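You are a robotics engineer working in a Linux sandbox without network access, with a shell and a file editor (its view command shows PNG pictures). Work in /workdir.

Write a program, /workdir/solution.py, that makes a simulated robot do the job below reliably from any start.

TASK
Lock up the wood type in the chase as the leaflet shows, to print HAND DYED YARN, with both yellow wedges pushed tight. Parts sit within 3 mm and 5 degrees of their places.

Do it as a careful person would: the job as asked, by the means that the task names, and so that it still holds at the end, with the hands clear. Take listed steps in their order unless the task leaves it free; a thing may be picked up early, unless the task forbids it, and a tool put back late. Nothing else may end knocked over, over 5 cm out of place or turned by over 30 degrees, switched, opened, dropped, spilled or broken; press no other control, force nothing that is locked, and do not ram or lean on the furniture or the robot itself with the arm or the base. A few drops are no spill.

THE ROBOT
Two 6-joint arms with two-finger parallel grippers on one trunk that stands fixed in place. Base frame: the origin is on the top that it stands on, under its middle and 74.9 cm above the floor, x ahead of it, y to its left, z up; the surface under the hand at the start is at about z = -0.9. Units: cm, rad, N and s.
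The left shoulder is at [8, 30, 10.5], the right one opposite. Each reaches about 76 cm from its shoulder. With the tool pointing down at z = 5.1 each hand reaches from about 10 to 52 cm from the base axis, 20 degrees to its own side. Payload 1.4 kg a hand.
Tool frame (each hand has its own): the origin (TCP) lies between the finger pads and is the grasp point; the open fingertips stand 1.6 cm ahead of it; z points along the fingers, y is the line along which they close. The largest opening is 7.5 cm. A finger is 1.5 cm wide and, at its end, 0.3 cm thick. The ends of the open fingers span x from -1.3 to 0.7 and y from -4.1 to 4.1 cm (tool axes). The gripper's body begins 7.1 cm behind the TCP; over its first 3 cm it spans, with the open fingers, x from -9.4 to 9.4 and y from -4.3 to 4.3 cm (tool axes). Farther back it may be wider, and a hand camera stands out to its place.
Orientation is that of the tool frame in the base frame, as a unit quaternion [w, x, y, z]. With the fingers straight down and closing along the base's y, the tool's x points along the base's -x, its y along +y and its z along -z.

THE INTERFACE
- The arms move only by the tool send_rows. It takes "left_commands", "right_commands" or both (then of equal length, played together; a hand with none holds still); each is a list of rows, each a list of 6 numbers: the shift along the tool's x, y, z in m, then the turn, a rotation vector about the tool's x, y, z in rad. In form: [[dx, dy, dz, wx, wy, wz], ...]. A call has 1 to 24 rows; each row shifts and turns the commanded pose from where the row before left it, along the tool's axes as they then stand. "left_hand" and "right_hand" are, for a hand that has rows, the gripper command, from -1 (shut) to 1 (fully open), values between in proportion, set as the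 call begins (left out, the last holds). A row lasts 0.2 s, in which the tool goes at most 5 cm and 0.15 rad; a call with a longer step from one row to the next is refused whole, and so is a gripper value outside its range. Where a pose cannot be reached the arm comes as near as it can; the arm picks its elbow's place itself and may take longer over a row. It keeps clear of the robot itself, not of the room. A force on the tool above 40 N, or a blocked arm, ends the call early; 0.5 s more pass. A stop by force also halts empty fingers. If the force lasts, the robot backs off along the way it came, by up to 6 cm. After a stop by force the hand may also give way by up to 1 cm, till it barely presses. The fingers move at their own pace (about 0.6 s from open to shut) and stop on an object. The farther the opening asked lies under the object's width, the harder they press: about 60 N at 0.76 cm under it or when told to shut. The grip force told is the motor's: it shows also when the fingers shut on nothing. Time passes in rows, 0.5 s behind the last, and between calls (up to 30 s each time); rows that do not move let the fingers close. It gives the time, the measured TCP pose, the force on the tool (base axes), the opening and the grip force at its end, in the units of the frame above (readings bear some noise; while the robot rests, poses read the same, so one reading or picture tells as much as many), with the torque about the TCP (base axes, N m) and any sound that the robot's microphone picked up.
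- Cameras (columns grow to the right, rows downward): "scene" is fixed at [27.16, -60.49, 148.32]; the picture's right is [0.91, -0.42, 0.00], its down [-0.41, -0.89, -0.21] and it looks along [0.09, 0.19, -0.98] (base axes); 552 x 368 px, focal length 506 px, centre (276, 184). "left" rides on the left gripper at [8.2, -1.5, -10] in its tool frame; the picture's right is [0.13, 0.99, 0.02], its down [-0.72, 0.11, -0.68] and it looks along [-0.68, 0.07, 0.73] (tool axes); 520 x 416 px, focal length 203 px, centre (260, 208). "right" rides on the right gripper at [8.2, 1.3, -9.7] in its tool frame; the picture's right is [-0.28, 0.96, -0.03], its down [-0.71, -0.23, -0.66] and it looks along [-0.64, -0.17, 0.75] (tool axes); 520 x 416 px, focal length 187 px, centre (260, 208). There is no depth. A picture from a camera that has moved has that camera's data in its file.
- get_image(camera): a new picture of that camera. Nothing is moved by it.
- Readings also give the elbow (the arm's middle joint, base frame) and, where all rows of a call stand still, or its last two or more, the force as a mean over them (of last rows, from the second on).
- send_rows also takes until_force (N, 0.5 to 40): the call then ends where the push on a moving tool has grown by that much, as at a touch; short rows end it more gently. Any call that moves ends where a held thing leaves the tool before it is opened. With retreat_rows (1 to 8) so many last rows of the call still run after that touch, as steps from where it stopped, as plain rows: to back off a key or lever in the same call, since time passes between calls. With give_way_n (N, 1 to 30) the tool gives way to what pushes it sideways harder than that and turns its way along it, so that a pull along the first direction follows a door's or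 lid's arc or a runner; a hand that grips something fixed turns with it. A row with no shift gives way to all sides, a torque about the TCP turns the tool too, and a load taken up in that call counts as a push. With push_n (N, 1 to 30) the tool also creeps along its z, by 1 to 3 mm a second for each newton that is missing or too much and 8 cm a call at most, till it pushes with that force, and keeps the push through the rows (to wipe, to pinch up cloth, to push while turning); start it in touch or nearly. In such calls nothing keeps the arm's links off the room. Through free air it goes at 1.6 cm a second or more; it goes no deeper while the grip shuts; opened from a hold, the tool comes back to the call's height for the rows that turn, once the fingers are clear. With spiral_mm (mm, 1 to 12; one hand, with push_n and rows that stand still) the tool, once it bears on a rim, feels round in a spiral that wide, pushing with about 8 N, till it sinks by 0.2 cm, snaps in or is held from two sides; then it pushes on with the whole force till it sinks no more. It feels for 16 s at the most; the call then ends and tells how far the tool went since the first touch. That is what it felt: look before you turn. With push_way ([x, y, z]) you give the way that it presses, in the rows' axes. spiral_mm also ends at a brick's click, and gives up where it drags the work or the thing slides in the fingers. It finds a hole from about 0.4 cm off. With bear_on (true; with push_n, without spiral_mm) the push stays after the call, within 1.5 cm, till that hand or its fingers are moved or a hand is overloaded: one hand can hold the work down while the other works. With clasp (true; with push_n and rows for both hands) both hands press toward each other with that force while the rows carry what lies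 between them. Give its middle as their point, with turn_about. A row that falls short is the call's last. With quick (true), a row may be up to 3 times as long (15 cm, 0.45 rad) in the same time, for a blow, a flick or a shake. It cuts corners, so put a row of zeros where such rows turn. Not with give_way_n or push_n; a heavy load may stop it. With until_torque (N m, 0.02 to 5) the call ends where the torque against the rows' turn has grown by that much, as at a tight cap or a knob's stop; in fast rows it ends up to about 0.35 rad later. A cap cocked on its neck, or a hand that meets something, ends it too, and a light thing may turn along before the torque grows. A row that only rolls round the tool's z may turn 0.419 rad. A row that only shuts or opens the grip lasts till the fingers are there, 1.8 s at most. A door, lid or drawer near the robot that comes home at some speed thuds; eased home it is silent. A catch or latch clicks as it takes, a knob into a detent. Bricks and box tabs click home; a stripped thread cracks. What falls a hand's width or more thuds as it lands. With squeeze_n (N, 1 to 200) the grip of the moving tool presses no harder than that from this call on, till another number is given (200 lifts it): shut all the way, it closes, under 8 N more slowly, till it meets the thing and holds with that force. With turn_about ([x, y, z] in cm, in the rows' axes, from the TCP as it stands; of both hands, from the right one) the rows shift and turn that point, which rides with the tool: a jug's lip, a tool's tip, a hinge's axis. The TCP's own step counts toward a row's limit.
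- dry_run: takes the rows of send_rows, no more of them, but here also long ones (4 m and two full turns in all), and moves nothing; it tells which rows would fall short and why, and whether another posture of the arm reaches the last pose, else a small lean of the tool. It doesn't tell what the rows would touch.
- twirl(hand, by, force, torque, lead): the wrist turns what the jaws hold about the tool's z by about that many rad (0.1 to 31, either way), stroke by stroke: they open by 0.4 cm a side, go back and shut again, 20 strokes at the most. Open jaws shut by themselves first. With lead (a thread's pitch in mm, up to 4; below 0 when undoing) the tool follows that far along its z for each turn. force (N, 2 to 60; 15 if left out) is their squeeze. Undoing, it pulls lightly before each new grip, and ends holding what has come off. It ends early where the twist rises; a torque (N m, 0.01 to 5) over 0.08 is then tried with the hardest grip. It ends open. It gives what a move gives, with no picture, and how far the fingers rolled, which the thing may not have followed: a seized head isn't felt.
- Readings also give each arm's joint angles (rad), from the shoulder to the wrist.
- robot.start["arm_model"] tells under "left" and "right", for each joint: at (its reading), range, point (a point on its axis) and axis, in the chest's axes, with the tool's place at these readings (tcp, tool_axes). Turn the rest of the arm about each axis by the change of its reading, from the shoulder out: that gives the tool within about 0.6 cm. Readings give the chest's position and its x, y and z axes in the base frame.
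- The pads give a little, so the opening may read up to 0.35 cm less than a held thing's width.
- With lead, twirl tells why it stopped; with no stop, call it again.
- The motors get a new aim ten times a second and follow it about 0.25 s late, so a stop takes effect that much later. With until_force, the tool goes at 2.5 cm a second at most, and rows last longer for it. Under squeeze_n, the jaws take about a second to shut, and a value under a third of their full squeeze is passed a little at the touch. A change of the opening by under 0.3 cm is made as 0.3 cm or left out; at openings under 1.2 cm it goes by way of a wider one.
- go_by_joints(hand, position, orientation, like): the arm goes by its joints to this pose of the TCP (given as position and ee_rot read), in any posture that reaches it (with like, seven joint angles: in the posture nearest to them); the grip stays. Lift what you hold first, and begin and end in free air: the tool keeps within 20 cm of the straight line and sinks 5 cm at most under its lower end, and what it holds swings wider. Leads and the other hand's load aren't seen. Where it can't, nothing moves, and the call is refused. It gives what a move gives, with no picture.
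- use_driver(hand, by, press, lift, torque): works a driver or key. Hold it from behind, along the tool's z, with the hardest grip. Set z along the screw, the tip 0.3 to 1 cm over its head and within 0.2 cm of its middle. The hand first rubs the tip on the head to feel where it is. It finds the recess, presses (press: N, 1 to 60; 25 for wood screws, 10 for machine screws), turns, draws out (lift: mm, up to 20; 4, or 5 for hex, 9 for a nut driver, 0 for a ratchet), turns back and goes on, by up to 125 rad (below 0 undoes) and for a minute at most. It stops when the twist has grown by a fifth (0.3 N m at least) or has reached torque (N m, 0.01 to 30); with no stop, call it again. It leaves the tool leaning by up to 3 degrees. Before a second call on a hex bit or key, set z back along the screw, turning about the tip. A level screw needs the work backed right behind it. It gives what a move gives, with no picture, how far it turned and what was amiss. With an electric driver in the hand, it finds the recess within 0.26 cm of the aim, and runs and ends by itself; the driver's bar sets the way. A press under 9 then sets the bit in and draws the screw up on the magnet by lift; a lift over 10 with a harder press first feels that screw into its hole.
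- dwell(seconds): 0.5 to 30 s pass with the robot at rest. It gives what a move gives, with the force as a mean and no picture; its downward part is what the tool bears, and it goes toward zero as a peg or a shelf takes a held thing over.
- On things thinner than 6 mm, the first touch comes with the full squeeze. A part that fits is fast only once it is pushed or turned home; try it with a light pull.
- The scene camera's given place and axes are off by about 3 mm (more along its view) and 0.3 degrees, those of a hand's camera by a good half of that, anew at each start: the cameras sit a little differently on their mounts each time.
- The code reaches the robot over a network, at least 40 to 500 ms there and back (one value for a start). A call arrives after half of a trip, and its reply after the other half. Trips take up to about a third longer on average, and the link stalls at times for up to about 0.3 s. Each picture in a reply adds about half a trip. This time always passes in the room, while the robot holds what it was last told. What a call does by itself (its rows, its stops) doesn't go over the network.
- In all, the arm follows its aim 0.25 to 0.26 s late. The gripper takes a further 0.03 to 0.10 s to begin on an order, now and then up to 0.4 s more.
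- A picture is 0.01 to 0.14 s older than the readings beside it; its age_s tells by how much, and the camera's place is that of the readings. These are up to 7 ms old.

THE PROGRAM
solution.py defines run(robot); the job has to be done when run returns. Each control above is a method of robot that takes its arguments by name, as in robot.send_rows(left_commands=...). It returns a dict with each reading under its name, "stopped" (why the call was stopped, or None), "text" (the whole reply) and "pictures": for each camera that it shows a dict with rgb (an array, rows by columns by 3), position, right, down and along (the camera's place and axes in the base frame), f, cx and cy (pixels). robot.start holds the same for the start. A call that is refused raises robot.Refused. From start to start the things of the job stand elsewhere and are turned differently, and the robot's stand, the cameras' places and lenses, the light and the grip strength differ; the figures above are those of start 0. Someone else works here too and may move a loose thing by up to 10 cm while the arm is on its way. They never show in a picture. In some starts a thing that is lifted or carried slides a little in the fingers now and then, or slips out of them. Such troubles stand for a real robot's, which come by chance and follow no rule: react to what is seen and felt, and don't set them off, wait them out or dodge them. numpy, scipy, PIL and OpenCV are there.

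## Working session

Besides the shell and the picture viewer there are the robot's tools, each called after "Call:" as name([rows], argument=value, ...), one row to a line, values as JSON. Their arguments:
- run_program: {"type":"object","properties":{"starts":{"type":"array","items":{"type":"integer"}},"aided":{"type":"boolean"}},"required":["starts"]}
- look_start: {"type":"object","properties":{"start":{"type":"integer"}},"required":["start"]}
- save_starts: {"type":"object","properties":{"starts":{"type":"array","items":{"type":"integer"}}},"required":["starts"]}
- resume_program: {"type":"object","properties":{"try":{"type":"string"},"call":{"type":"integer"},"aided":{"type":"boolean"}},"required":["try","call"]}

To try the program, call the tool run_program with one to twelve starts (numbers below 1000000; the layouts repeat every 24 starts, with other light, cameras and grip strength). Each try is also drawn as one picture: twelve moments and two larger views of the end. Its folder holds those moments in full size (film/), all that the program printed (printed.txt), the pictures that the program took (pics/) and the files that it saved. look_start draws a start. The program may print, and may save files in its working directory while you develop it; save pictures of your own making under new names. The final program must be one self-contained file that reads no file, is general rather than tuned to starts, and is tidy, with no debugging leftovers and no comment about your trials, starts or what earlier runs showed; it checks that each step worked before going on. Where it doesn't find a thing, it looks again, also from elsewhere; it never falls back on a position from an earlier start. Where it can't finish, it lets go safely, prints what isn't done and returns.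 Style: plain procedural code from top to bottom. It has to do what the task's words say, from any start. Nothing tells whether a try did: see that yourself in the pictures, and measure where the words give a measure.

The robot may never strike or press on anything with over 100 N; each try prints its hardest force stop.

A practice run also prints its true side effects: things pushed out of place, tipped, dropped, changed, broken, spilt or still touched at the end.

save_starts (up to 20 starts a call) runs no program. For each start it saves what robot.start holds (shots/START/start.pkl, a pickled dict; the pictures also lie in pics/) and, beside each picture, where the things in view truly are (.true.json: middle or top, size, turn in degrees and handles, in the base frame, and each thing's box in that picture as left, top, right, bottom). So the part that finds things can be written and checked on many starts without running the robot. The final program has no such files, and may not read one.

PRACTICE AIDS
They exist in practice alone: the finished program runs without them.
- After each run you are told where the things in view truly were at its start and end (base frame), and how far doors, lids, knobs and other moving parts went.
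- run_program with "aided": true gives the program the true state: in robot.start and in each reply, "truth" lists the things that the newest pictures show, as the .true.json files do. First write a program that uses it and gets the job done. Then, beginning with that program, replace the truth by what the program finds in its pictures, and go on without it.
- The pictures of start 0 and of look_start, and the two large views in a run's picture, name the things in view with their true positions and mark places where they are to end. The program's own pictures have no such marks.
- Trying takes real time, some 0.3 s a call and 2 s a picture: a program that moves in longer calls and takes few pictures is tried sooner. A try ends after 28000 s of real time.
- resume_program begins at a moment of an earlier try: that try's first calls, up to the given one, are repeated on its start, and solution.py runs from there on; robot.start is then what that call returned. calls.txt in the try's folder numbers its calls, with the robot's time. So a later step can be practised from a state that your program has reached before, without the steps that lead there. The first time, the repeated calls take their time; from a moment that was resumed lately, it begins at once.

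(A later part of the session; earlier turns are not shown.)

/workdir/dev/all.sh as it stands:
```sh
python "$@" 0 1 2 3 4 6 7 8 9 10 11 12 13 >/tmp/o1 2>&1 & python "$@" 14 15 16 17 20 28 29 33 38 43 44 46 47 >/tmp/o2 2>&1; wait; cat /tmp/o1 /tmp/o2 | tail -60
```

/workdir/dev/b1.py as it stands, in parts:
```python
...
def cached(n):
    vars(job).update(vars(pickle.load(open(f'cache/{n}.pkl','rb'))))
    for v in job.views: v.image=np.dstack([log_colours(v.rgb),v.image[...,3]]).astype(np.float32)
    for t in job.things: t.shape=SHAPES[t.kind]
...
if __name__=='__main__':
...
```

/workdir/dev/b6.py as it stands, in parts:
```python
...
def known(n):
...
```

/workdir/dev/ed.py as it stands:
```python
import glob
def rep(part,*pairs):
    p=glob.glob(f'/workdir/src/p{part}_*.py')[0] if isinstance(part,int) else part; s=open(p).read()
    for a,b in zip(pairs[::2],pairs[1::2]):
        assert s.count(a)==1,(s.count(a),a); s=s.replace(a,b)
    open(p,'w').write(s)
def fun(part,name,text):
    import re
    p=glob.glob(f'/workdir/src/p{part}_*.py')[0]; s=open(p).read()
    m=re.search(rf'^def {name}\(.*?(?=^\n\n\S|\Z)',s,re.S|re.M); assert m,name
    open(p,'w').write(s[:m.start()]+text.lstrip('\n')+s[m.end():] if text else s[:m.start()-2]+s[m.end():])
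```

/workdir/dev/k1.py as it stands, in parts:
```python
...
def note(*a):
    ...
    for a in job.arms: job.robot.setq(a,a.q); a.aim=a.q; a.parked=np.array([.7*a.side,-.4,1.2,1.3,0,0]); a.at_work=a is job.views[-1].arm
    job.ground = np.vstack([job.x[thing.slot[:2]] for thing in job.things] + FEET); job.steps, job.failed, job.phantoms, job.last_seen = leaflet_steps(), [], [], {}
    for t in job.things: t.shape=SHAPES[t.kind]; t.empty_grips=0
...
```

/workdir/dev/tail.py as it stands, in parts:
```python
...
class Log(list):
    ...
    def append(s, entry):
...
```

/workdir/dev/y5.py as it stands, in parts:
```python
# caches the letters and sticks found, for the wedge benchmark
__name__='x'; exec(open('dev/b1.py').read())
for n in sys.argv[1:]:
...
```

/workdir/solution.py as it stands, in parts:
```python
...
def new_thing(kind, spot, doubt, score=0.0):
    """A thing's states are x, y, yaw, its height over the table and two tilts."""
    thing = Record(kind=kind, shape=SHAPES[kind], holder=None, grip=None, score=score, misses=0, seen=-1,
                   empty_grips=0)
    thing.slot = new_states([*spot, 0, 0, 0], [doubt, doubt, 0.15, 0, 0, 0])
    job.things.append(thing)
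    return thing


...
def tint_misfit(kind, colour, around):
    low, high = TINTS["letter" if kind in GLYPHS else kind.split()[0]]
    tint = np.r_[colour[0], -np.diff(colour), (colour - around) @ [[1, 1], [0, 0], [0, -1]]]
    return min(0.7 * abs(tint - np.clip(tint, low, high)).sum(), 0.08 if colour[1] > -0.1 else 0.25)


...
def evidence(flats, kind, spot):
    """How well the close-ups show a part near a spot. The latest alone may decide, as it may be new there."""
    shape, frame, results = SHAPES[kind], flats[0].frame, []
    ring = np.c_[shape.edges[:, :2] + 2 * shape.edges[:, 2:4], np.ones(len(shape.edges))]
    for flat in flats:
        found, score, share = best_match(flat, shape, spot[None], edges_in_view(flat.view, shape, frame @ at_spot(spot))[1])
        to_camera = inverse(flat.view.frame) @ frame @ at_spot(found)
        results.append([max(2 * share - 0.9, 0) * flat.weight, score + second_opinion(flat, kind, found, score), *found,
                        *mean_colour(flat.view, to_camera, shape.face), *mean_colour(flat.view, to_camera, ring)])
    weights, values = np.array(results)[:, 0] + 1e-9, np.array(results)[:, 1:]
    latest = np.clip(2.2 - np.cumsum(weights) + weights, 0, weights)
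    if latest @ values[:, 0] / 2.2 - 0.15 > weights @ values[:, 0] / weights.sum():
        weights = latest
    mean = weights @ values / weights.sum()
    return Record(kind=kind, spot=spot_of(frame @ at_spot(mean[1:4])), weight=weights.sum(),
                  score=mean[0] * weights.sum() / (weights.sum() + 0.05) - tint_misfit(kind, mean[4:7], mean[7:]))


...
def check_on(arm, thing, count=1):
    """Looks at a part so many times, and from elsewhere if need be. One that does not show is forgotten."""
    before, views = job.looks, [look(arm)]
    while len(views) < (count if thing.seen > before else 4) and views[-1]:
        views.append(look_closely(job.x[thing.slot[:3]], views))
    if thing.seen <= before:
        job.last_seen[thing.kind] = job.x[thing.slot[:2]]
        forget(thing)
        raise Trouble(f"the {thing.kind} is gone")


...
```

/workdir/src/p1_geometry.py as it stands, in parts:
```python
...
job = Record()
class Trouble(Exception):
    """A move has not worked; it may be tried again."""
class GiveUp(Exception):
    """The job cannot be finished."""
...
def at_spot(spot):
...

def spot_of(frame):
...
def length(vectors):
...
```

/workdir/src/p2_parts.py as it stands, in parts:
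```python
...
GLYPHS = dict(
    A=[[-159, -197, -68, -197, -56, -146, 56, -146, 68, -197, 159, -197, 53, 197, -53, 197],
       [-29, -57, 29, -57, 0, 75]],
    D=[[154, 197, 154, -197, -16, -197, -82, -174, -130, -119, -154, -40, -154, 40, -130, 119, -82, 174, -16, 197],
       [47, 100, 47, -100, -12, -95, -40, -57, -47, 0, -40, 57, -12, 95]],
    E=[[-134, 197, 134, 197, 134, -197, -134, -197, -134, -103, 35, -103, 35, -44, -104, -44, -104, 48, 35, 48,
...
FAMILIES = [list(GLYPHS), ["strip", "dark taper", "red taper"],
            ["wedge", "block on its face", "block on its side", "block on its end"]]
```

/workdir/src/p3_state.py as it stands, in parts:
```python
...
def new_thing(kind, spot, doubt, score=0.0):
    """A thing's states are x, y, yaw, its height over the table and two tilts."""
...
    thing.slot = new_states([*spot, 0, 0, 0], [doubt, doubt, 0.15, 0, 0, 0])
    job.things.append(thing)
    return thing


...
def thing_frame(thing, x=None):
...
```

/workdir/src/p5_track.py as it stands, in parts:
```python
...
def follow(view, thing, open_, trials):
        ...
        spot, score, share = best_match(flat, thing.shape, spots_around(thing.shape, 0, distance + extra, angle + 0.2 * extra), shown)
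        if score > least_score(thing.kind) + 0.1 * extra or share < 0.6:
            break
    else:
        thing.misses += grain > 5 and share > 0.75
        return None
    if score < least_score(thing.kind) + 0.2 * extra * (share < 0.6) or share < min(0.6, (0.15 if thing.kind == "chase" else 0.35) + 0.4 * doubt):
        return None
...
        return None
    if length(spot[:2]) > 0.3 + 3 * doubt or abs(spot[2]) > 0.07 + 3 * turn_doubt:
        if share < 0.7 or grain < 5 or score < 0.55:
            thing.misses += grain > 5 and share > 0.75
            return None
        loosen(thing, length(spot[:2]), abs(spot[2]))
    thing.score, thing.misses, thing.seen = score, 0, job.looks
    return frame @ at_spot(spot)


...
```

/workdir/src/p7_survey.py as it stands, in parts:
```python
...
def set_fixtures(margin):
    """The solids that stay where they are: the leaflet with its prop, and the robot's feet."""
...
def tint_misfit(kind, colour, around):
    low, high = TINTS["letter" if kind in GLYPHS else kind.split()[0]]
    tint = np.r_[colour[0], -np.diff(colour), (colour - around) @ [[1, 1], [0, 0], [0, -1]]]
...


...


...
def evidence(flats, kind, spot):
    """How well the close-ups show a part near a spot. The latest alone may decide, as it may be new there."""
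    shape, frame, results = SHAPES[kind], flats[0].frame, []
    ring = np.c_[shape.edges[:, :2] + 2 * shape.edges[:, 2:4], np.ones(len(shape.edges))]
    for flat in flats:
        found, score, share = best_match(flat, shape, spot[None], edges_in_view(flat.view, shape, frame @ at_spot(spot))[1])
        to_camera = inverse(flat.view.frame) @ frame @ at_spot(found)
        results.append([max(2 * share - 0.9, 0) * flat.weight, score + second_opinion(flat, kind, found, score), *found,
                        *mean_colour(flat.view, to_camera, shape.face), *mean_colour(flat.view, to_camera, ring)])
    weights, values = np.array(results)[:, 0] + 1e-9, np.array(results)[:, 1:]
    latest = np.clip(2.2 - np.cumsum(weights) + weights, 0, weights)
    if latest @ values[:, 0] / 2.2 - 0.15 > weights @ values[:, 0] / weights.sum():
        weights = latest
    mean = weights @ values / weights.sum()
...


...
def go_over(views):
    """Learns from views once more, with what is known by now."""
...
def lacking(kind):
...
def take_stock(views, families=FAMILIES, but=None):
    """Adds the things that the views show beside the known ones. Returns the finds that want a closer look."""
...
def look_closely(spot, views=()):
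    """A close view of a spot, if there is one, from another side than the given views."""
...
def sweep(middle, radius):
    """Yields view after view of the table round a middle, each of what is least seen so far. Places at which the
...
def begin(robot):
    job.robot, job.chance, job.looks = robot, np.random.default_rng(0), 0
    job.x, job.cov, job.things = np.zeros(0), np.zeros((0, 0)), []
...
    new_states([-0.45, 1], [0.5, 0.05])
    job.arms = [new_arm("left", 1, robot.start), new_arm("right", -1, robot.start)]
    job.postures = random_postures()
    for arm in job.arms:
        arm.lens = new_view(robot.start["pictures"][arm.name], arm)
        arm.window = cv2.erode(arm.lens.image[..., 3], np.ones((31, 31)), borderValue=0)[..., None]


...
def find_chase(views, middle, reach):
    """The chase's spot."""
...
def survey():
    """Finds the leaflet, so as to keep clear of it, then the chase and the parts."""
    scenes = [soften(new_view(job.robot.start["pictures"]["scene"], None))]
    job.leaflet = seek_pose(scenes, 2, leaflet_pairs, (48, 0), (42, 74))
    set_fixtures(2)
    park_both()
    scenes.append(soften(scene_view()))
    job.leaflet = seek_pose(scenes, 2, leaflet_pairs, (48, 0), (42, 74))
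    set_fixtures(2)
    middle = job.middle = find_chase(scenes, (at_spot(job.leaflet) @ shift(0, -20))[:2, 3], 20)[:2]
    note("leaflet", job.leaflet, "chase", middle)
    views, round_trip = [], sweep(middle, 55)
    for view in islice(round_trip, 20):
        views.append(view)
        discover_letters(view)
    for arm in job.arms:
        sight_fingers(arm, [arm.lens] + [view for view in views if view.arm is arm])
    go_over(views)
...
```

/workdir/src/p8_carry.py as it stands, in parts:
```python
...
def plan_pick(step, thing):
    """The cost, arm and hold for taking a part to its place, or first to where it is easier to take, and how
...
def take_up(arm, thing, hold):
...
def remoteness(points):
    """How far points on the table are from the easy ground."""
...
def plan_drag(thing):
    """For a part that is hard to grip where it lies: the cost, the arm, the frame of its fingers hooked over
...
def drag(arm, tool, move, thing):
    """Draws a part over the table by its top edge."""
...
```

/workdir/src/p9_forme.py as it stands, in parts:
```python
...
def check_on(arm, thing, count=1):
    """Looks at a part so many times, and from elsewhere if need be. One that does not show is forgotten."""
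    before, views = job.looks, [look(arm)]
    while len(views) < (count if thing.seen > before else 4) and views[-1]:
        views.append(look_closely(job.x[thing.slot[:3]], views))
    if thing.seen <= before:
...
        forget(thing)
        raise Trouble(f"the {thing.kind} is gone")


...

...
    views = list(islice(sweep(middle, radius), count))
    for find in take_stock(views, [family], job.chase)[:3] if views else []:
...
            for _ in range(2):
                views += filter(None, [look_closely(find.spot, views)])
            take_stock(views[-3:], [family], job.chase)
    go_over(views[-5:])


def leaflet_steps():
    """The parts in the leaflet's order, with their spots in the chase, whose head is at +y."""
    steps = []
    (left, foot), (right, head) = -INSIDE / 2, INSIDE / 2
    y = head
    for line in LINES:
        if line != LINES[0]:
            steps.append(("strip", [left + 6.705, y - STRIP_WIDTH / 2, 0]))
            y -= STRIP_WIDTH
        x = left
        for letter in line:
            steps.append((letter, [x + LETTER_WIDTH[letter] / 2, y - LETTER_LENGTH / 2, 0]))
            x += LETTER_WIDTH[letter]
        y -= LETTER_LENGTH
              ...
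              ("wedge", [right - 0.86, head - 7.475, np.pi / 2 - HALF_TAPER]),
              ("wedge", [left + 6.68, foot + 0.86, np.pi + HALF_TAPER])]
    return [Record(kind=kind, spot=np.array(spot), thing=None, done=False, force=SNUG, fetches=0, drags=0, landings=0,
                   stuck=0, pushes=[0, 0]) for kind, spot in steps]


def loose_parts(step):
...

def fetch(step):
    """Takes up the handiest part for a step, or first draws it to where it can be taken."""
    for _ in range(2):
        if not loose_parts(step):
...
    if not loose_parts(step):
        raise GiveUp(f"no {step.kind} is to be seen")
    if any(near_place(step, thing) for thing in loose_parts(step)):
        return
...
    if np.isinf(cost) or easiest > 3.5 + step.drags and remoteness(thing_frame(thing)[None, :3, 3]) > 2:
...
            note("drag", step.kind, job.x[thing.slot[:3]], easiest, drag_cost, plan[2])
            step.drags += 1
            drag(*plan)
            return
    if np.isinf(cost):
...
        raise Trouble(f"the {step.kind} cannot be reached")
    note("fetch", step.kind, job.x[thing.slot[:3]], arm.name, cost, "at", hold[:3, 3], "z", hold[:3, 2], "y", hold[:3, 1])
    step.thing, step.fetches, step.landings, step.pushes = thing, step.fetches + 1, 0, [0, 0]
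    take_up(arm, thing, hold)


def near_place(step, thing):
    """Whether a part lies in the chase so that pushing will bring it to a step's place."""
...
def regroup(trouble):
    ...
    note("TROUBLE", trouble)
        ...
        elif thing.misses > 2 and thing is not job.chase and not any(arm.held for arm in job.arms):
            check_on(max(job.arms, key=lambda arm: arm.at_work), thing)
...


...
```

```bash
cd /workdir && python - <<'E'
exec(open('dev/ed.py').read())
rep(5,'''    if length(spot[:2]) > 0.3 + 3 * doubt or''','''    if length(spot[:2]) > 1 and any(other.kind == thing.kind and other is not thing and not other.holder and
                                    length((thing_frame(other) - frame @ at_spot(spot))[:2, 3]) < 1.2 for other in job.things):
        return None
    if length(spot[:2]) > 0.3 + 3 * doubt or''')
rep(3,'''score=score, misses=0, seen=-1,
                   empty_grips=0)''','''score=score, trust=score, misses=0,
                   seen=-1, empty_grips=0)''')
rep(7,'''    return min(0.7 * abs(tint - np.clip(tint, low, high)).sum(), 0.08 if colour[1] > -0.1 else 0.25)
''','''    return min(0.7 * abs(tint - np.clip(tint, low, high)).sum(), 0.02 if colour[2] > -0.1 else 0.08 if colour[1] > -0.1 else 0.25)


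def oddness(kind, spot):
    """What speaks against a find: lying far from the chase, or being a block when all letters are known."""
    far = length(spot[:2] - job.middle) - 48
    return 0.015 * max(far, 0) + 0.1 * ("block" in kind and sum(thing.kind in GLYPHS for thing in job.things) >= 14)
''','''    return Record(kind=kind, spot=spot_of(frame @ at_spot(mean[1:4])), weight=weights.sum(),
                  score=mean[0] * weights.sum() / (weights.sum() + 0.05) - tint_misfit(kind, mean[4:7], mean[7:]))''',
'''    spot, score = spot_of(frame @ at_spot(mean[1:4])), mean[0] * weights.sum() / (weights.sum() + 0.05)
    return Record(kind=kind, spot=spot, weight=weights.sum(),
                  score=score - tint_misfit(kind, mean[4:7], mean[7:]) - oddness(kind, spot))''',
'''    middle = find_chase(scenes,''','''    middle = job.middle = find_chase(scenes,''',
'''job.steps, job.failed, job.phantoms, job.last_seen = leaflet_steps(), [], [], {}''','''job.steps, job.failed, job.phantoms, job.lost = leaflet_steps(), [], [], []''')
rep(9,'''        job.last_seen[thing.kind] = job.x[thing.slot[:2]]
''','''        job.lost.append((thing.kind, job.x[thing.slot[:2]]))
''','''drags=0, landings=0,
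                   pushes''','''drags=0, landings=0,
                   stuck=0, pushes''','''            check_on(max(job.arms, key=lambda arm: arm.at_work), thing)
''','''            check_on(max(job.arms, key=lambda arm: arm.at_work), thing)
    while job.lost:
        search_for(*job.lost.pop(), 15, 5)
''')
fun(9,'search_for','''
def search_for(kind, middle, radius, count):
    """Looks for one more part of a kind, in so many views round a middle."""
    family, lack = next(kinds for kinds in FAMILIES if kind in kinds), lacking(kind)
    views = list(islice(sweep(middle, radius), count))
    for find in take_stock(views, [family], job.chase)[:3] if views else []:
        if lacking(kind) >= lack:
            for _ in range(2):
                views += filter(None, [look_closely(find.spot, views)])
            take_stock(views[-3:], [family], job.chase)
    go_over(views[-5:])
''')
fun(9,'fetch','''
def fetch(step):
    """Takes up the handiest part for a step, or first draws it to where it can be taken."""
    for _ in range(2):
        if not loose_parts(step):
            search_for(step.kind, job.middle, 55, 24)
    if not loose_parts(step):
        raise GiveUp(f"no {step.kind} is to be seen")
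    if any(near_place(step, thing) for thing in loose_parts(step)):
        return
    parts = sorted(loose_parts(step), key=lambda thing: -thing.trust)
    parts = parts[:max(len(parts) + min(lacking(step.kind), 0), 1) + step.stuck // 4]
    set_fixtures(max(0.5 - 0.25 * step.stuck, -0.25))
    cost, arm, hold, easiest, thing = min(((*plan_pick(step, thing), thing) for thing in parts), key=lambda plan: plan[0])
    if np.isinf(cost) or easiest > 3.5 + step.drags and remoteness(thing_frame(thing)[None, :3, 3]) > 2:
        drag_cost, *plan = min(((*plan_drag(thing), thing) for thing in parts if not job.x[thing.slot[3]]),
                               key=lambda plan: plan[0], default=[np.inf])
        if drag_cost < min(6 + 1.5 * step.stuck, 20):
            note("drag", step.kind, job.x[thing.slot[:3]], easiest, drag_cost, plan[2])
            step.drags += 1
            drag(*plan)
            return
    if np.isinf(cost):
        step.stuck += 1
        raise Trouble(f"the {step.kind} cannot be reached")
    note("fetch", step.kind, job.x[thing.slot[:3]], arm.name, cost, "at", hold[:3, 3], "z", hold[:3, 2], "y", hold[:3, 1])
    step.thing, step.fetches, step.landings, step.pushes = thing, step.fetches + 1, 0, [0, 0]
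    take_up(arm, thing, hold)
''')
rep('dev/b1.py','job.phantoms=[]','job.phantoms=[]; job.middle=job.x[job.chase.slot[:2]]')
E
cat dev/k1.py | head -30; sh dev/all.sh dev/b1.py 01 | cut -c1-200
```

```text
# the plan on a kinematic stub, from surveyed states
exec(open('dev/h.py').read())
import traceback
LOG=[dict(r=dict(left_wrist_force=[0,0,0],right_wrist_force=[0,0,0]))]; V=os.environ.get('V')
def press(arm,line,way,force): return 0
def check_hold(*a): pass
def look(arm):
    job.looks+=1
    for t in job.things: t.seen=job.looks
    return Record(frame=np.eye(4))
def note(*a):
    if V: print(*[f"{v:.2f}" if isinstance(v, float) else v for v in a]) if a[0] not in('descend','touch','in hand','grip','end','press') else 0
    elif a[0]=='fetch': print(f' {a[1][:4]}{a[3][0]}{a[4]:.1f}',end='')
    elif a[0]=='relay': print('>',end='')
    elif a[0]=='drag': print(' DRAG',end='')
    elif a[0]=='push plan' and a[2]>2 and job.arms[a[1]=='right'].at_work: print(f'(p{a[2]:.1f})',end='')
    elif a[0]=='TROUBLE':
        print(f'[{a[1]}]',end=''); job.n+=1
        if job.n>3: raise KeyError
class S(Stub):
    def gap(s,arm,g):
        if g<.1:
            for t in job.things:
                h=inverse(thing_frame(t))@tool_frame(arm)
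                if t is not job.chase and distance_to(solids_of(t)[0],apply(tool_frame(arm),np.array([[0,0,1.3]])))[0]<0: return float(grip_widths(t,h))
        return g
co=carry_out
carry_out=lambda st: co(st) if sum(t.kind==st.kind for t in job.things)>sum(s.kind==st.kind and s.thing is not None for s in job.steps) or st.thing else (print(' no',st.kind,end=''),setattr(job,'steps',[s for s in job.steps if s is not st]))
for n in sys.argv[1:]:
    f=glob.glob(f'/tmp/j_*start{n}.pkl')[0]; vars(job).update(vars(pickle.load(open(f,'rb')))); job.robot=S(load(f[7:-4])[0]); job.n=0; t0=time.time()
0 : S61? D50 D29? N28!da8.9 N28? D23? N23? N23? | re83 st81 st77 da71 re43? re43? |
1 : D83!D1.3 D79!D1.3 Y78!Y1.8 Y76!Y1.5 N74!N1.5 E63!E1.9 A63!A1.5 H62!H1.4 D60!D1.5 N57!N1.5 R53!R1.5 A47!A1.4 N38? S34? N33? N25? A24? D23? N21? | re67!re1.6 st64!st1.6 da55!da1.7 st53!st1.3 st49? s
2 : O86? N34? N28? R23? Y20? Y19? Y17? | re76? da76 st59 st57 re38? re34? |
3 : O85? S63? A39 Y22? N20? A18? N15? Y12? | re75? st74 st74 da67 da37? re36? |
4 : Y68!Y0.8 S66? N65!N0.8 A61!A0.8 N37? H37? Y26? N25? N24? D21? | da80 re72? st65 st64 re36? st34? |
6 : O75? A57 S39? H27? N25!da9.0 N24? N22? Y20? | re80 st74 da73 st71 re47? re37? |
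7 : O67? E59 S48? H26? N25? N25!st8.8 N23? N23!we9.0 | da78 re75 st72 st58 re35? st30!N9.2 |
8 : D59? N30? N29? N27? N27? N23? D21? | re85 da80 st67 st60 da30? re27? |
9 : N39? R30? D28? D26? A24? N22!da9.5 A21? | re78? da78 st70 st65 re29? re27? |
10: O66? S65? A28? A23? N21? N20? Y18? | re80? da78 st74 st72 re43? st40? |
11: S62? N32? N24? Y22? N21? O20? N19? | re78? st76 st74 da73!da0.8 st49? re41? |
12: O81? S62? E59 A32? N20? N19? N17? N16? A15? N14? | da75!da1.1 st55 da42!st1.3 re41? st36? st33? |
13: O75? S59? R29? N26? D20? N20? Y17? | st81 re80? da79 st77 re37? da32? |
14: O82? R57 D26? N24? Y24? R20? E20? N19!st8.5 Y18? | st73 re73? da70 st59 re37? st34? |
15: D87!D1.1 D75!D1.1 Y70!Y1.2 D69!D1.2 E69!E1.5 H62!H1.4 A62!A1.1 R62!R1.2 N60!N1.4 A60!A1.3 N59!N1.2 O54? S41? Y36!Y1.4 N27? N23? Y22? Y18? N17? | re74!re1.3 st69!st1.3 st68!st1.5 da60!da1.4 re36? d
16: O69? S47? N32? N29? N28? N24? N17? | re79? da77 st63 st63 re40? st39? |
17: O83? S45? N30? D26? D25? N23? Y22? | re75? st73 da70 st64 da39? re32? |
20: N36? D36? D29? N29? N29? N26!da9.1 E25? | re76? da67 st65 st46 st37? da36? |
28: D85!D0.8 Y75!Y1.0 N72!N0.9 A70!A0.7 S69? A64!A0.8 N37? H31? Y23!we10.6 N23!re8.3 Y22? N21? | da81 re78 st72 st56 st35? re34? |
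29: S59? N26? R25? A25? A24? N22? N22!st8.8 | re80 da80 st75 st69 re40? st35? |
33: N29? E24? D22? N21? D17? N15? N14? | re78? da77 st72 st70 st33? re32? |
38: O86? D30? Y23? D23? N21? N19? E17? N15? | re74? da70 st65 st58 re38? re35? |
43: S41? D24? N19? D18? A18? Y15? H13? | re79? da78 st67 st63 re39? re34? |
44: N28? N22? N21!da9.5 A21? Y20? A20? Y14? | da76 st75 re74? st57 re40? re39? |
46: O70? S60? N40? R17? D16? N15? N14? | re82? da79 st73 st66 da39? re37? |
47: S54? A23? N20? R19? N18? N18? N18!st8.8 | re82 da76 st72 st67 re43? re40? |
```

```bash
cd /workdir && ls && ls src dev && wc -l src/*.py && cat dev/tail.py && cat dev/build.py
```

```text
cache
dev
mont.py
pics
runs
shots
solution.py
src
start0
up.py
v
dev:
all.sh
at.py
b1.py
b1.sh
b2.py
b3.py
b4.py
b5.py
b6.py
ba.py
build.py
c1.py
c2.py
c3.py
c4.py
c5.py
c6.py
cm.py
cu.py
d1.py
e1.py
e2.py
e3.py
e4.py
ed.py
end.py
err.py
far.py
fit0.py
fits.pkl
g1.py
grips.py
h.py
hold.py
k0.py
k1.py
leaf.py
lib0.py
m_drag.py
m_dry.py
m_survey.py
mv.py
s1.py
s1.sh
s2.py
s3.py
sg.py
short.py
show.py
slide.py
t1.py
t2.py
t3.py
t4.py
t5.py
t6.py
tail.py
tr.py
u.py
w1.py
w2.py
x1.py
x2.py
y1.py
y2.py
y3.py
y4.py
y5.py
y6.py
y7.py
y8.py
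y9.py

src:
p1_geometry.py
p2_parts.py
p3_state.py
p4_sight.py
p5_track.py
p6_motion.py
p7_survey.py
p8_carry.py
p9_forme.py
   119 src/p1_geometry.py
   116 src/p2_parts.py
   141 src/p3_state.py
   146 src/p4_sight.py
   194 src/p5_track.py
   297 src/p6_motion.py
   429 src/p7_survey.py
   364 src/p8_carry.py
   364 src/p9_forme.py
  2170 total


# ======== development only
import pickle, time, traceback
np.set_printoptions(precision=2, suppress=True, linewidth=200, legacy="1.25")
import faulthandler, resource
class Log(list):
    f = open("log.pkl", "wb")
    def append(s, entry):
        pickle.dump(entry, s.f); s.f.flush()
        if s: s[-1] = None
        list.append(s, entry)
LOG, NOTES, LIMIT = Log(), open("notes.txt", "w"), 1450
faulthandler.enable(NOTES)
def note(*a):
    print(f"{len(LOG)} " + " ".join(f"{v:.2f}" if isinstance(v, float) else str(v) for v in a), file=NOTES, flush=True)
class Logged:
    def __init__(s, robot): s.robot, s.start, s.Refused = robot, robot.start, robot.Refused
    def __getattr__(s, name):
        def call(**kw):
            if len(LOG) > LIMIT: raise KeyboardInterrupt("cut off")
            try: r = getattr(s.robot, name)(**kw)
            except s.Refused as e:
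                LOG.append(dict(name=name, kw=kw, refused=str(e))); note("REFUSED", name, e); raise
            c = dict(r); c["pictures"] = {k: {**p, "rgb": cv2.imencode(".png", p["rgb"])[1]} for k, p in r.get("pictures", {}).items()}
            LOG.append(dict(name=name, kw=kw, r=c, x=job.x.copy(), things=[(t.kind, t.slot, thing_frame(t), bool(t.holder)) for t in job.things]))
            if r.get("stopped") or "out of reach" in r["text"]: note("STOP", r["stopped"], r["text"][-420:].replace("\n", " "))
            return r
        return call
SNAPS = {}
def snap():
    import zlib
    keep = [(a.lens, a.window) for a in job.arms]
    for a in job.arms: a.lens = Record(f=a.lens.f, centre=a.lens.centre)
    SNAPS.setdefault(len(LOG), zlib.compress(pickle.dumps({k: v for k, v in vars(job).items() if k not in ("robot", "postures")}), 1))
    for a, k in zip(job.arms, keep): a.lens, a.window = k
plain_advance = advance
def advance(step):
    snap()
    return plain_advance(step)
def restore(robot, blob):
    import zlib, base64
    job.robot, job.chance = robot, np.random.default_rng(0)
    state = pickle.loads(zlib.decompress(base64.b64decode(blob)))
    job.arms = state["arms"]; job.postures = random_postures(); vars(job).update(state)
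plain_run = globals().get("run")
def run(robot):
    t0, c0 = time.time(), time.process_time()
    pickle.dump(dict(robot.start), Log.f)
    try: (globals().get("main") or plain_run)(Logged(robot))
    except BaseException as e: print("CRASH", repr(e)[:200]); note(traceback.format_exc())
    finally:
        print("calls", len(LOG), "real %.0f cpu %.0f mem %d" % (time.time() - t0, time.process_time() - c0, resource.getrusage(0).ru_maxrss // 1024))
        pickle.dump(SNAPS, open("snaps.pkl", "wb"))
"""build.py [dev|final] [extra dev file]"""
import sys,glob,re
src=''.join(open(f).read() for f in sorted(glob.glob('/workdir/src/p*.py')))
if sys.argv[1]=='final':
    src=''.join(l for l in src.splitlines(True) if not l.lstrip().startswith('note(') and not l.rstrip().endswith('# dev'))
elif sys.argv[1]=='resume':
    import pickle,base64
    S=pickle.load(open(f'/workdir/runs/{sys.argv[2]}/snaps.pkl','rb')); n=max(k for k in S if k<=int(sys.argv[3])); print('call',n)
    src+=open('/workdir/dev/tail.py').read()+f"BLOB = {base64.b64encode(S[n])!r}\ndef main(robot):\n    restore(robot, BLOB)\n    lock_up()\n"+''.join(open(f).read() for f in sys.argv[4:])
else:
    src+=open('/workdir/dev/tail.py').read()+''.join(open(f).read() for f in sys.argv[2:])
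compile(src,'solution.py','exec'); open('/workdir/solution.py','w').write(src); print(len(src.splitlines()),'lines')
```

```bash
cd /workdir && cat src/p1*.py src/p2*.py src/p3*.py
```

```text
"""Locks up wood type in a chase, to print HAND DYED YARN.

The hand cameras find the parts. One Kalman filter keeps the parts' places together with the errors of the
arms, so that every picture also calibrates the arm that took it. Each part is set down a little off its place,
pushed home with the fingertips and checked by sight, in the leaflet's order.

Units are cm, rad and N. A frame is a 4 x 4 matrix, a spot is (x, y, yaw).
"""
from itertools import islice
from types import SimpleNamespace as Record

import cv2
import numpy as np
from scipy.spatial import KDTree
from scipy.spatial.distance import cdist
from scipy.spatial.transform import Rotation

job = Record()


class Trouble(Exception):
    """A move has not worked; it may be tried again."""


class GiveUp(Exception):
    """The job cannot be finished."""


# ---------------------------------------------------------------- geometry

def shift(x, y=0.0, z=0.0):
    x, y, z = np.broadcast_arrays(x, y, z)
    frame = np.zeros(x.shape + (4, 4)) + np.eye(4)
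    frame[..., 0, 3], frame[..., 1, 3], frame[..., 2, 3] = x, y, z
    return frame


def spin(axis, angle):
    """Turns about x, y or z (axis 0, 1 or 2)."""
    i, j = (axis + 1) % 3, (axis + 2) % 3
    frame = np.zeros(np.shape(angle) + (4, 4)) + np.eye(4)
    frame[..., i, i] = frame[..., j, j] = np.cos(angle)
    frame[..., j, i] = np.sin(angle)
    frame[..., i, j] = -frame[..., j, i]
    return frame


def scaled(factor):
    frame = np.multiply.outer(factor, np.eye(4))
    frame[..., 3, 3] = 1
    return frame


def nudged(v):
    """The frame given by x, y, yaw, z and two tilts."""
    return shift(v[..., 0], v[..., 1], v[..., 3]) @ spin(2, v[..., 2]) @ spin(0, v[..., 4]) @ spin(1, v[..., 5])


def at_spot(spot):
    spot = np.asarray(spot, float)
    return shift(spot[..., 0], spot[..., 1]) @ spin(2, spot[..., 2])


def spot_of(frame):
    return np.stack([frame[..., 0, 3], frame[..., 1, 3], np.arctan2(frame[..., 1, 0], frame[..., 0, 0])], -1)


def inverse(frame):
    return np.linalg.inv(frame)


def apply(frame, points):
    return points @ np.swapaxes(frame[..., :3, :3], -1, -2) + frame[..., None, :3, 3]


def wrap(angle, period=2 * np.pi):
    return (angle + period / 2) % period - period / 2


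def length(vectors):
    return np.sqrt(np.einsum("...i,...i", vectors, vectors))


def unit(vectors):
    return vectors / (length(vectors)[..., None] + 1e-9)


def lattice(*axes):
    return np.stack(np.meshgrid(*axes, indexing="ij"), -1).reshape(-1, len(axes)).astype(float)


def spread(reach, step):
    count = int(np.ceil(reach / step))
    return np.arange(-count, count + 1) * step


def rectangle(width, height):
    return np.array([[-1, -1], [1, -1], [1, 1], [-1, 1]]) * [width / 2, height / 2]


def outward(outline):
    """The normals of the sides of an anticlockwise outline."""
    return unit(np.roll(outline, -1, 0) - outline)[:, ::-1] * [1, -1]


def grown(outline, margin):
    return outline + margin * (outward(outline) + np.roll(outward(outline), 1, 0))


def prism(outline, low, high):
    """A convex solid as its planes (a, b, c, d); a x + b y + c z + d is the distance outside."""
    normals = outward(outline)
    sides = np.c_[normals, np.zeros(len(outline)), -(normals * outline).sum(1)]
    return np.vstack([sides, [0, 0, 1, -high], [0, 0, -1, low]])


def distance_to(planes, points):
    beyond = points @ planes[:, :3].T + planes[:, 3]
    return length(np.maximum(beyond, 0)) + np.minimum(beyond.max(-1), 0)


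# ---------------------------------------------------------------- the parts, at nominal size

LETTER_WIDTH = dict(A=3.56, D=3.37, E=2.97, H=3.315, N=3.215, R=2.92, Y=3.77, S=2.95, O=3.55)
LETTER_LENGTH, LETTER_TOP, STICK_TOP, WALL_TOP, FLOOR = 4.19, 2.31, 1.78, 1.7, 0.52
STRIP_WIDTH = 1.256
OUTSIDE, INSIDE = np.array([20.40, 21.98]), np.array([17.07, 18.63])
HALF_TAPER = np.arctan(1 / 12)
LEAFLET_WIDTH, LEAFLET_HEIGHT, LEAFLET_LEAN = 42.0, 29.7, 0.54

# The mirrored glyphs as seen from above: x, y pairs in 0.1 mm, first the outline, then the hole.
GLYPHS = dict(
    A=[[-159, -197, -68, -197, -56, -146, 56, -146, 68, -197, 159, -197, 53, 197, -53, 197],
       [-29, -57, 29, -57, 0, 75]],
    D=[[154, 197, 154, -197, -16, -197, -82, -174, -130, -119, -154, -40, -154, 40, -130, 119, -82, 174, -16, 197],
       [47, 100, 47, -100, -12, -95, -40, -57, -47, 0, -40, 57, -12, 95]],
    E=[[-134, 197, 134, 197, 134, -197, -134, -197, -134, -103, 35, -103, 35, -44, -104, -44, -104, 48, 35, 48,
        35, 105, -134, 105]],
    H=[[-151, 197, -50, 197, -50, 51, 50, 51, 50, 197, 151, 197, 151, -197, 50, -197, 50, -51, -50, -51, -50, -197,
        -151, -197]],
    N=[[-146, 197, -60, 197, -60, 16, 61, 197, 146, 197, 146, -197, 60, -197, 60, -16, -61, -197, -146, -197]],
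    R=[[132, 197, 132, -197, 47, -197, 47, -62, 20, -62, -38, -197, -132, -197, -69, -34, -112, 14, -127, 76,
        -114, 140, -78, 181, -29, 197], [-31, 101, 42, 101, 42, 37, -31, 37]],
    Y=[[-169, 197, -64, 197, 0, 82, 64, 197, 169, 197, 51, -35, 51, -197, -51, -197, -51, -35]],
    S=[[-133, 61, -125, 123, -82, 173, -7, 197, 66, 184, 117, 139, 133, 72, 115, 8, 61, -37, -13, -62, -35, -98,
        28, -117, 47, -62, 127, -59, 118, -133, 73, -179, -5, -197, -79, -173, -123, -116, -127, -35, -89, 23,
        38, 82, 39, 108, -13, 112, -48, 64]],
    O=[[163, 0, 141, 99, 82, 171, 0, 197, -82, 171, -141, 99, -163, 0, -141, -99, -82, -171, 0, -197, 82, -171,
        141, -99], [58, 0, 41, 69, 0, 98, -41, 69, -58, 0, -41, -69, 0, -98, 41, -69]])


def edge_points(outline, step, z_facing, z_away, dark, doubt, hole=False):
    """Points along an outline that show as an edge. A row holds x, y, the outward normal, the edge's height
    where that side faces the camera and where it faces away (NaN: unseen), how surely the inside is darker
    (below 0: brighter), and how far off it may show."""
    outline = np.array(outline, float).reshape(-1, 2)
    if (cv2.contourArea(outline.astype(np.float32), True) < 0) != hole:
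        outline = outline[::-1]
    rows = []
    for a, b, normal in zip(outline, np.roll(outline, -1, 0), outward(outline)):
        count = max(round(length(b - a) / step), 1 if doubt < 0.1 else 4)
        rows += [[*(a + (b - a) * t), *normal, z_facing, z_away, dark, doubt] for t in (np.arange(count) + 0.7) / (count + 0.4)]
    return np.array(rows)


def wire_frame(outline, top):
    """Points on the twelve edges of a block: for each its place, the edge's direction and the two faces' normals."""
    low, high, sides = (np.c_[xy, np.full(4, z)] for xy, z in ((outline, 0), (outline, top), (outward(outline), 0)))
    rows = []
    for i, j in zip(range(4), (1, 2, 3, 0)):
        for a, b, face in ((low[i], low[j], [0, 0, -1]), (high[i], high[j], [0, 0, 1]), (low[j], high[j], sides[j])):
            count = round(1.7 * length(b - a) ** 0.6)
            rows += [[a + (b - a) * t, unit(b - a), sides[i], face] for t in (np.arange(count) + 0.6) / (count + 0.2)]
    return np.array(rows)


def block_shape(outline, top, period=2 * np.pi, dark=0.0):
    outline = np.array(outline, float)
    step = 1.0 if outline.max() > 4 else 0.4
    edges = np.vstack([edge_points(outline, step, 0, top, dark, 0.1),
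                       edge_points(outline, (2 + 3 * min(dark, 0)) * step, top, np.nan, min(dark, 0), 0.15)])
    solid, face = prism(outline, 0, top), lattice(spread(8, step / 2), spread(3, step / 2), [top / 2])
    face = face[distance_to(solid, face) < -0.2] * [1, 1, 1.94]
    return Record(outline=outline, top=top, period=period, edges=edges, solids=[solid], face=face,
                  wires=wire_frame(outline, top))


def letter_shape(letter):
    shape = block_shape(rectangle(LETTER_WIDTH[letter], LETTER_LENGTH), LETTER_TOP,
                        np.pi if letter in "HNOS" else 2 * np.pi)
    shape.edges = np.vstack([edge_points(np.array(line) / 100, 0.35, 2.15, LETTER_TOP, 0.2, 0.05, hole=i > 0)
                             for i, line in enumerate(GLYPHS[letter])])
    shape.block = block_shape(shape.outline, 2.1)
    shape.wires = shape.block.wires
    return shape


def chase_shape():
    shape = block_shape(rectangle(*OUTSIDE), WALL_TOP)
    shape.edges = np.vstack([edge_points(shape.outline, 0.7, np.nan, WALL_TOP, 0.7, 0.1),
                             edge_points(shape.outline, 0.9, 0.4, np.nan, 0.7, 0.25),
                             edge_points(rectangle(6.8, 1.26) + [0, 10.17], 0.4, 1.78, 1.78, 0.7, 0.15, hole=True)])
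    wall, middle = (OUTSIDE - INSIDE) / 2, (OUTSIDE + INSIDE) / 4
    shape.solids = [prism(shape.outline, 0, FLOOR)]
    for side in (1, -1):
        shape.solids += [prism(rectangle(wall[0], OUTSIDE[1]) + [side * middle[0], 0], 0, WALL_TOP),
                         prism(rectangle(OUTSIDE[0], wall[1]) + [0, side * middle[1]], 0, WALL_TOP)]
    return shape


SHAPES = {letter: letter_shape(letter) for letter in GLYPHS}
SHAPES["chase"] = chase_shape()
SHAPES["strip"] = block_shape(rectangle(13.41, STRIP_WIDTH), STICK_TOP, np.pi, -0.3)
SHAPES["dark taper"] = block_shape([[-7.475, -1.553], [7.475, -1.553], [7.475, -0.94], [-7.475, 1.553]], STICK_TOP, dark=0.2)
SHAPES["red taper"] = block_shape([[-6.68, -1.475], [6.68, 0.752], [6.68, 1.475], [-6.68, 1.475]], STICK_TOP)
SHAPES["wedge"] = block_shape([[-2.15, -1.04], [2.15, -0.68], [2.15, 0.68], [-2.15, 1.04]], 2.08, dark=-0.15)
SHAPES["block on its face"] = block_shape(rectangle(3.3, LETTER_LENGTH), LETTER_TOP, np.pi)
SHAPES["block on its side"] = block_shape(rectangle(2.0, LETTER_LENGTH), 3.3, np.pi)
SHAPES["block on its end"] = block_shape(rectangle(3.3, 1.9), LETTER_LENGTH, np.pi)

# On the chase's dark floor only the top of the dark taper shows.
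SHAPES_IN_CHASE = {**SHAPES, "dark taper": block_shape(SHAPES["dark taper"].outline, STICK_TOP)}
SHAPES_IN_CHASE["dark taper"].edges = edge_points(SHAPES["dark taper"].outline, 0.7, STICK_TOP, STICK_TOP, 0, 0.1)

# Bounds on a part's logarithmic colour: red, red - green, green - blue, and red and red - blue against the table's.
TINTS = {"letter": [[-9, 0, 0, -9, -9], [9, 0.48, 0.6, 9, 9]],
         "strip": [[-0.55, 0.12, 0.15, -0.12, -9], [9, 0.42, 0.7, 9, 9]],
         "dark": [[-9, 0.17, 0.05, -9, -9], [9, 0.5, 0.45, -0.3, 9]],
         "red": [[-0.9, 0.42, -9, -9, 0], [9, 9, 0.7, 9, 9]],
         "wedge": [[-0.55, -9, 0.5, -0.03, 0.08], [9, 0.35, 9, 9, 9]],
         "block": [[-0.7, 0.15, 0.3, -0.3, -0.05], [9, 0.5, 9, 9, 9]]}
LINES = ["DNAH", "DEYD", "NRAY"]  # the words, mirrored as type is
NEEDED = [*"".join(LINES), "strip", "strip", "dark taper", "red taper", "wedge", "wedge"]
FAMILIES = [list(GLYPHS), ["strip", "dark taper", "red taper"],
            ["wedge", "block on its face", "block on its side", "block on its end"]]


# ---------------------------------------------------------------- the arms' kinematics

DOWN = spin(1, np.pi)
FLANGE = DOWN @ shift(4.4, 0, 16.63)


def links(arm, q):
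    """The frames of upper arm, forearm, wrist and tool at the joint angles q."""
    upper = arm.base @ spin(2, q[..., 0]) @ shift(2) @ spin(1, q[..., 1])
    fore = upper @ shift(0, 0, 26.4) @ spin(1, q[..., 2] - np.pi / 2)
    wrist = fore @ shift(24.5, 0, 6) @ spin(1, q[..., 3] - np.pi / 2) @ shift(0, 0, -7.4)
    return upper, fore, wrist, wrist @ spin(0, q[..., 4]) @ spin(2, q[..., 5]) @ FLANGE


def solve_joints(arm, tool):
    """The joint angles for tool frames; NaN beyond reach."""
    pivot = inverse(arm.base) @ tool @ inverse(FLANGE)
    yaw = np.arctan2(pivot[..., 1, 3], pivot[..., 0, 3])
    m = spin(2, -yaw) @ pivot
    pitch = np.arctan2(m[..., 0, 2], m[..., 2, 2])
    out, up = m[..., 0, 3] - 2 + 7.4 * np.sin(pitch), m[..., 2, 3] + 7.4 * np.cos(pitch)
    span, a, b = np.hypot(out, up), 26.4, np.hypot(24.5, 6)
    with np.errstate(invalid="ignore"):
        shoulder = np.arctan2(out, up) - np.arccos((a * a + span * span - b * b) / (2 * a * span))
        elbow = np.pi - np.arccos((a * a + b * b - span * span) / (2 * a * b)) + np.arctan2(6, 24.5)
    return np.stack([yaw, shoulder, elbow, pitch - shoulder - elbow + np.pi,
                     -np.arcsin(np.clip(m[..., 1, 2], -1, 1)), np.arctan2(m[..., 1, 0], m[..., 1, 1])], -1)


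# ---------------------------------------------------------------- what is known: the filter's state

LEVEL, SIZE = 0, 1
WOBBLE = np.radians([0.12, 0.18, 0.18, 0.3, 0.2, 0.2])


def new_states(values, doubts):
    first = len(job.x)
    job.x = np.append(job.x, values)
    job.cov = np.pad(job.cov, (0, len(values)))
    slot = np.arange(first, len(job.x))
    job.cov[slot, slot] = np.square(doubts)
    return slot


def new_errors(doubts):
    return new_states(np.zeros(len(doubts)), doubts)


def joint_readings(arm, reply):
    q = reply[arm.name + "_joint angles"]
    return np.array([-arm.side * q[0], q[1], q[3], q[4], arm.side * (q[5] - np.pi / 2), arm.side * q[6]])


def given_frame(picture):
    frame = shift(*picture["position"])
    frame[:3, :3] = np.transpose([picture["right"], picture["down"], picture["along"]])
    return frame


def new_arm(name, side, start):
    arm = Record(name=name, side=side, base=shift(6, 30 * side, 10.48), held=None, bias=np.zeros(6),
                 adrift=False, at_work=False)
    arm.q = arm.aim = arm.parked = joint_readings(arm, start)
    arm.gap = start[name + "_finger_gap"]
    arm.mount = inverse(links(arm, arm.q)[3]) @ given_frame(start["pictures"][name])
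    arm.offset = new_errors(np.radians([0.5, 0.6, 0.6, 2.5, 2, 2]))
    arm.sag = new_errors(np.radians([0.1, 0.4, 0.6, 0.5, 0.4, 0.1]))
    arm.wobble = new_errors(WOBBLE)
    arm.stand = new_errors([0.7, 0.7, 0, 0.4, 0.01, 0.01])
    arm.bracket = new_errors([0.22, 0.22, 0.005, 0.25, 0.005, 0.005])
    return arm


def joint_errors(arm, q, x):
    fore = np.sin(q[..., 1] + q[..., 2] - 0.24) - 1
    load = np.stack([q[..., 0], np.sin(q[..., 1]) - 0.5 + fore, fore, np.sin(q[..., 1:4].sum(-1)), q[..., 4],
                     q[..., 5]], -1)
    return x[..., arm.offset] + x[..., arm.wobble] + x[..., arm.sag] * load


def stand_error(arm, x):
    return arm.base @ nudged(x[..., arm.stand]) @ inverse(arm.base)


def true_links(arm, q, x):
    stand = stand_error(arm, x)
    return [stand @ frame for frame in links(arm, q + joint_errors(arm, q, x))]


def tool_frame(arm, x=None):
    return true_links(arm, arm.q, job.x if x is None else x)[3]


def joints_for(arm, tool):
    """The joint readings at which the tool truly has the given frames."""
    q = solve_joints(arm, inverse(stand_error(arm, job.x)) @ tool)
    return q - joint_errors(arm, q, job.x)


def new_thing(kind, spot, doubt, score=0.0):
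    """A thing's states are x, y, yaw, its height over the table and two tilts."""
    thing = Record(kind=kind, shape=SHAPES[kind], holder=None, grip=None, score=score, trust=score, misses=0,
                   seen=-1, empty_grips=0)
    thing.slot = new_states([*spot, 0, 0, 0], [doubt, doubt, 0.15, 0, 0, 0])
    job.things.append(thing)
    return thing


def reset_doubt(thing, doubts):
    job.cov[thing.slot] = job.cov[:, thing.slot] = 0
    job.cov[thing.slot, thing.slot] = np.square(doubts)


def loosen(thing, distance, angle):
    job.cov[thing.slot[:3], thing.slot[:3]] += np.square([distance, distance, angle])


def forget(thing):
    reset_doubt(thing, np.zeros(6))
    job.things = [other for other in job.things if other is not thing]


def thing_frame(thing, x=None):
    x = job.x if x is None else x
    support = tool_frame(thing.holder, x) @ thing.grip if thing.holder else shift(0, 0, x[..., LEVEL])
    return support @ nudged(x[..., thing.slot])


def shape_frame(thing, x=None):
    """Like thing_frame, but from nominal to true size."""
    return thing_frame(thing, x) @ scaled((job.x if x is None else x)[..., SIZE])


def table_frame():
    return shift(0, 0, job.x[LEVEL]) @ scaled(job.x[SIZE])


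def solids_of(thing):
    return np.array(thing.shape.solids) @ inverse(shape_frame(thing)) * job.x[SIZE]
```

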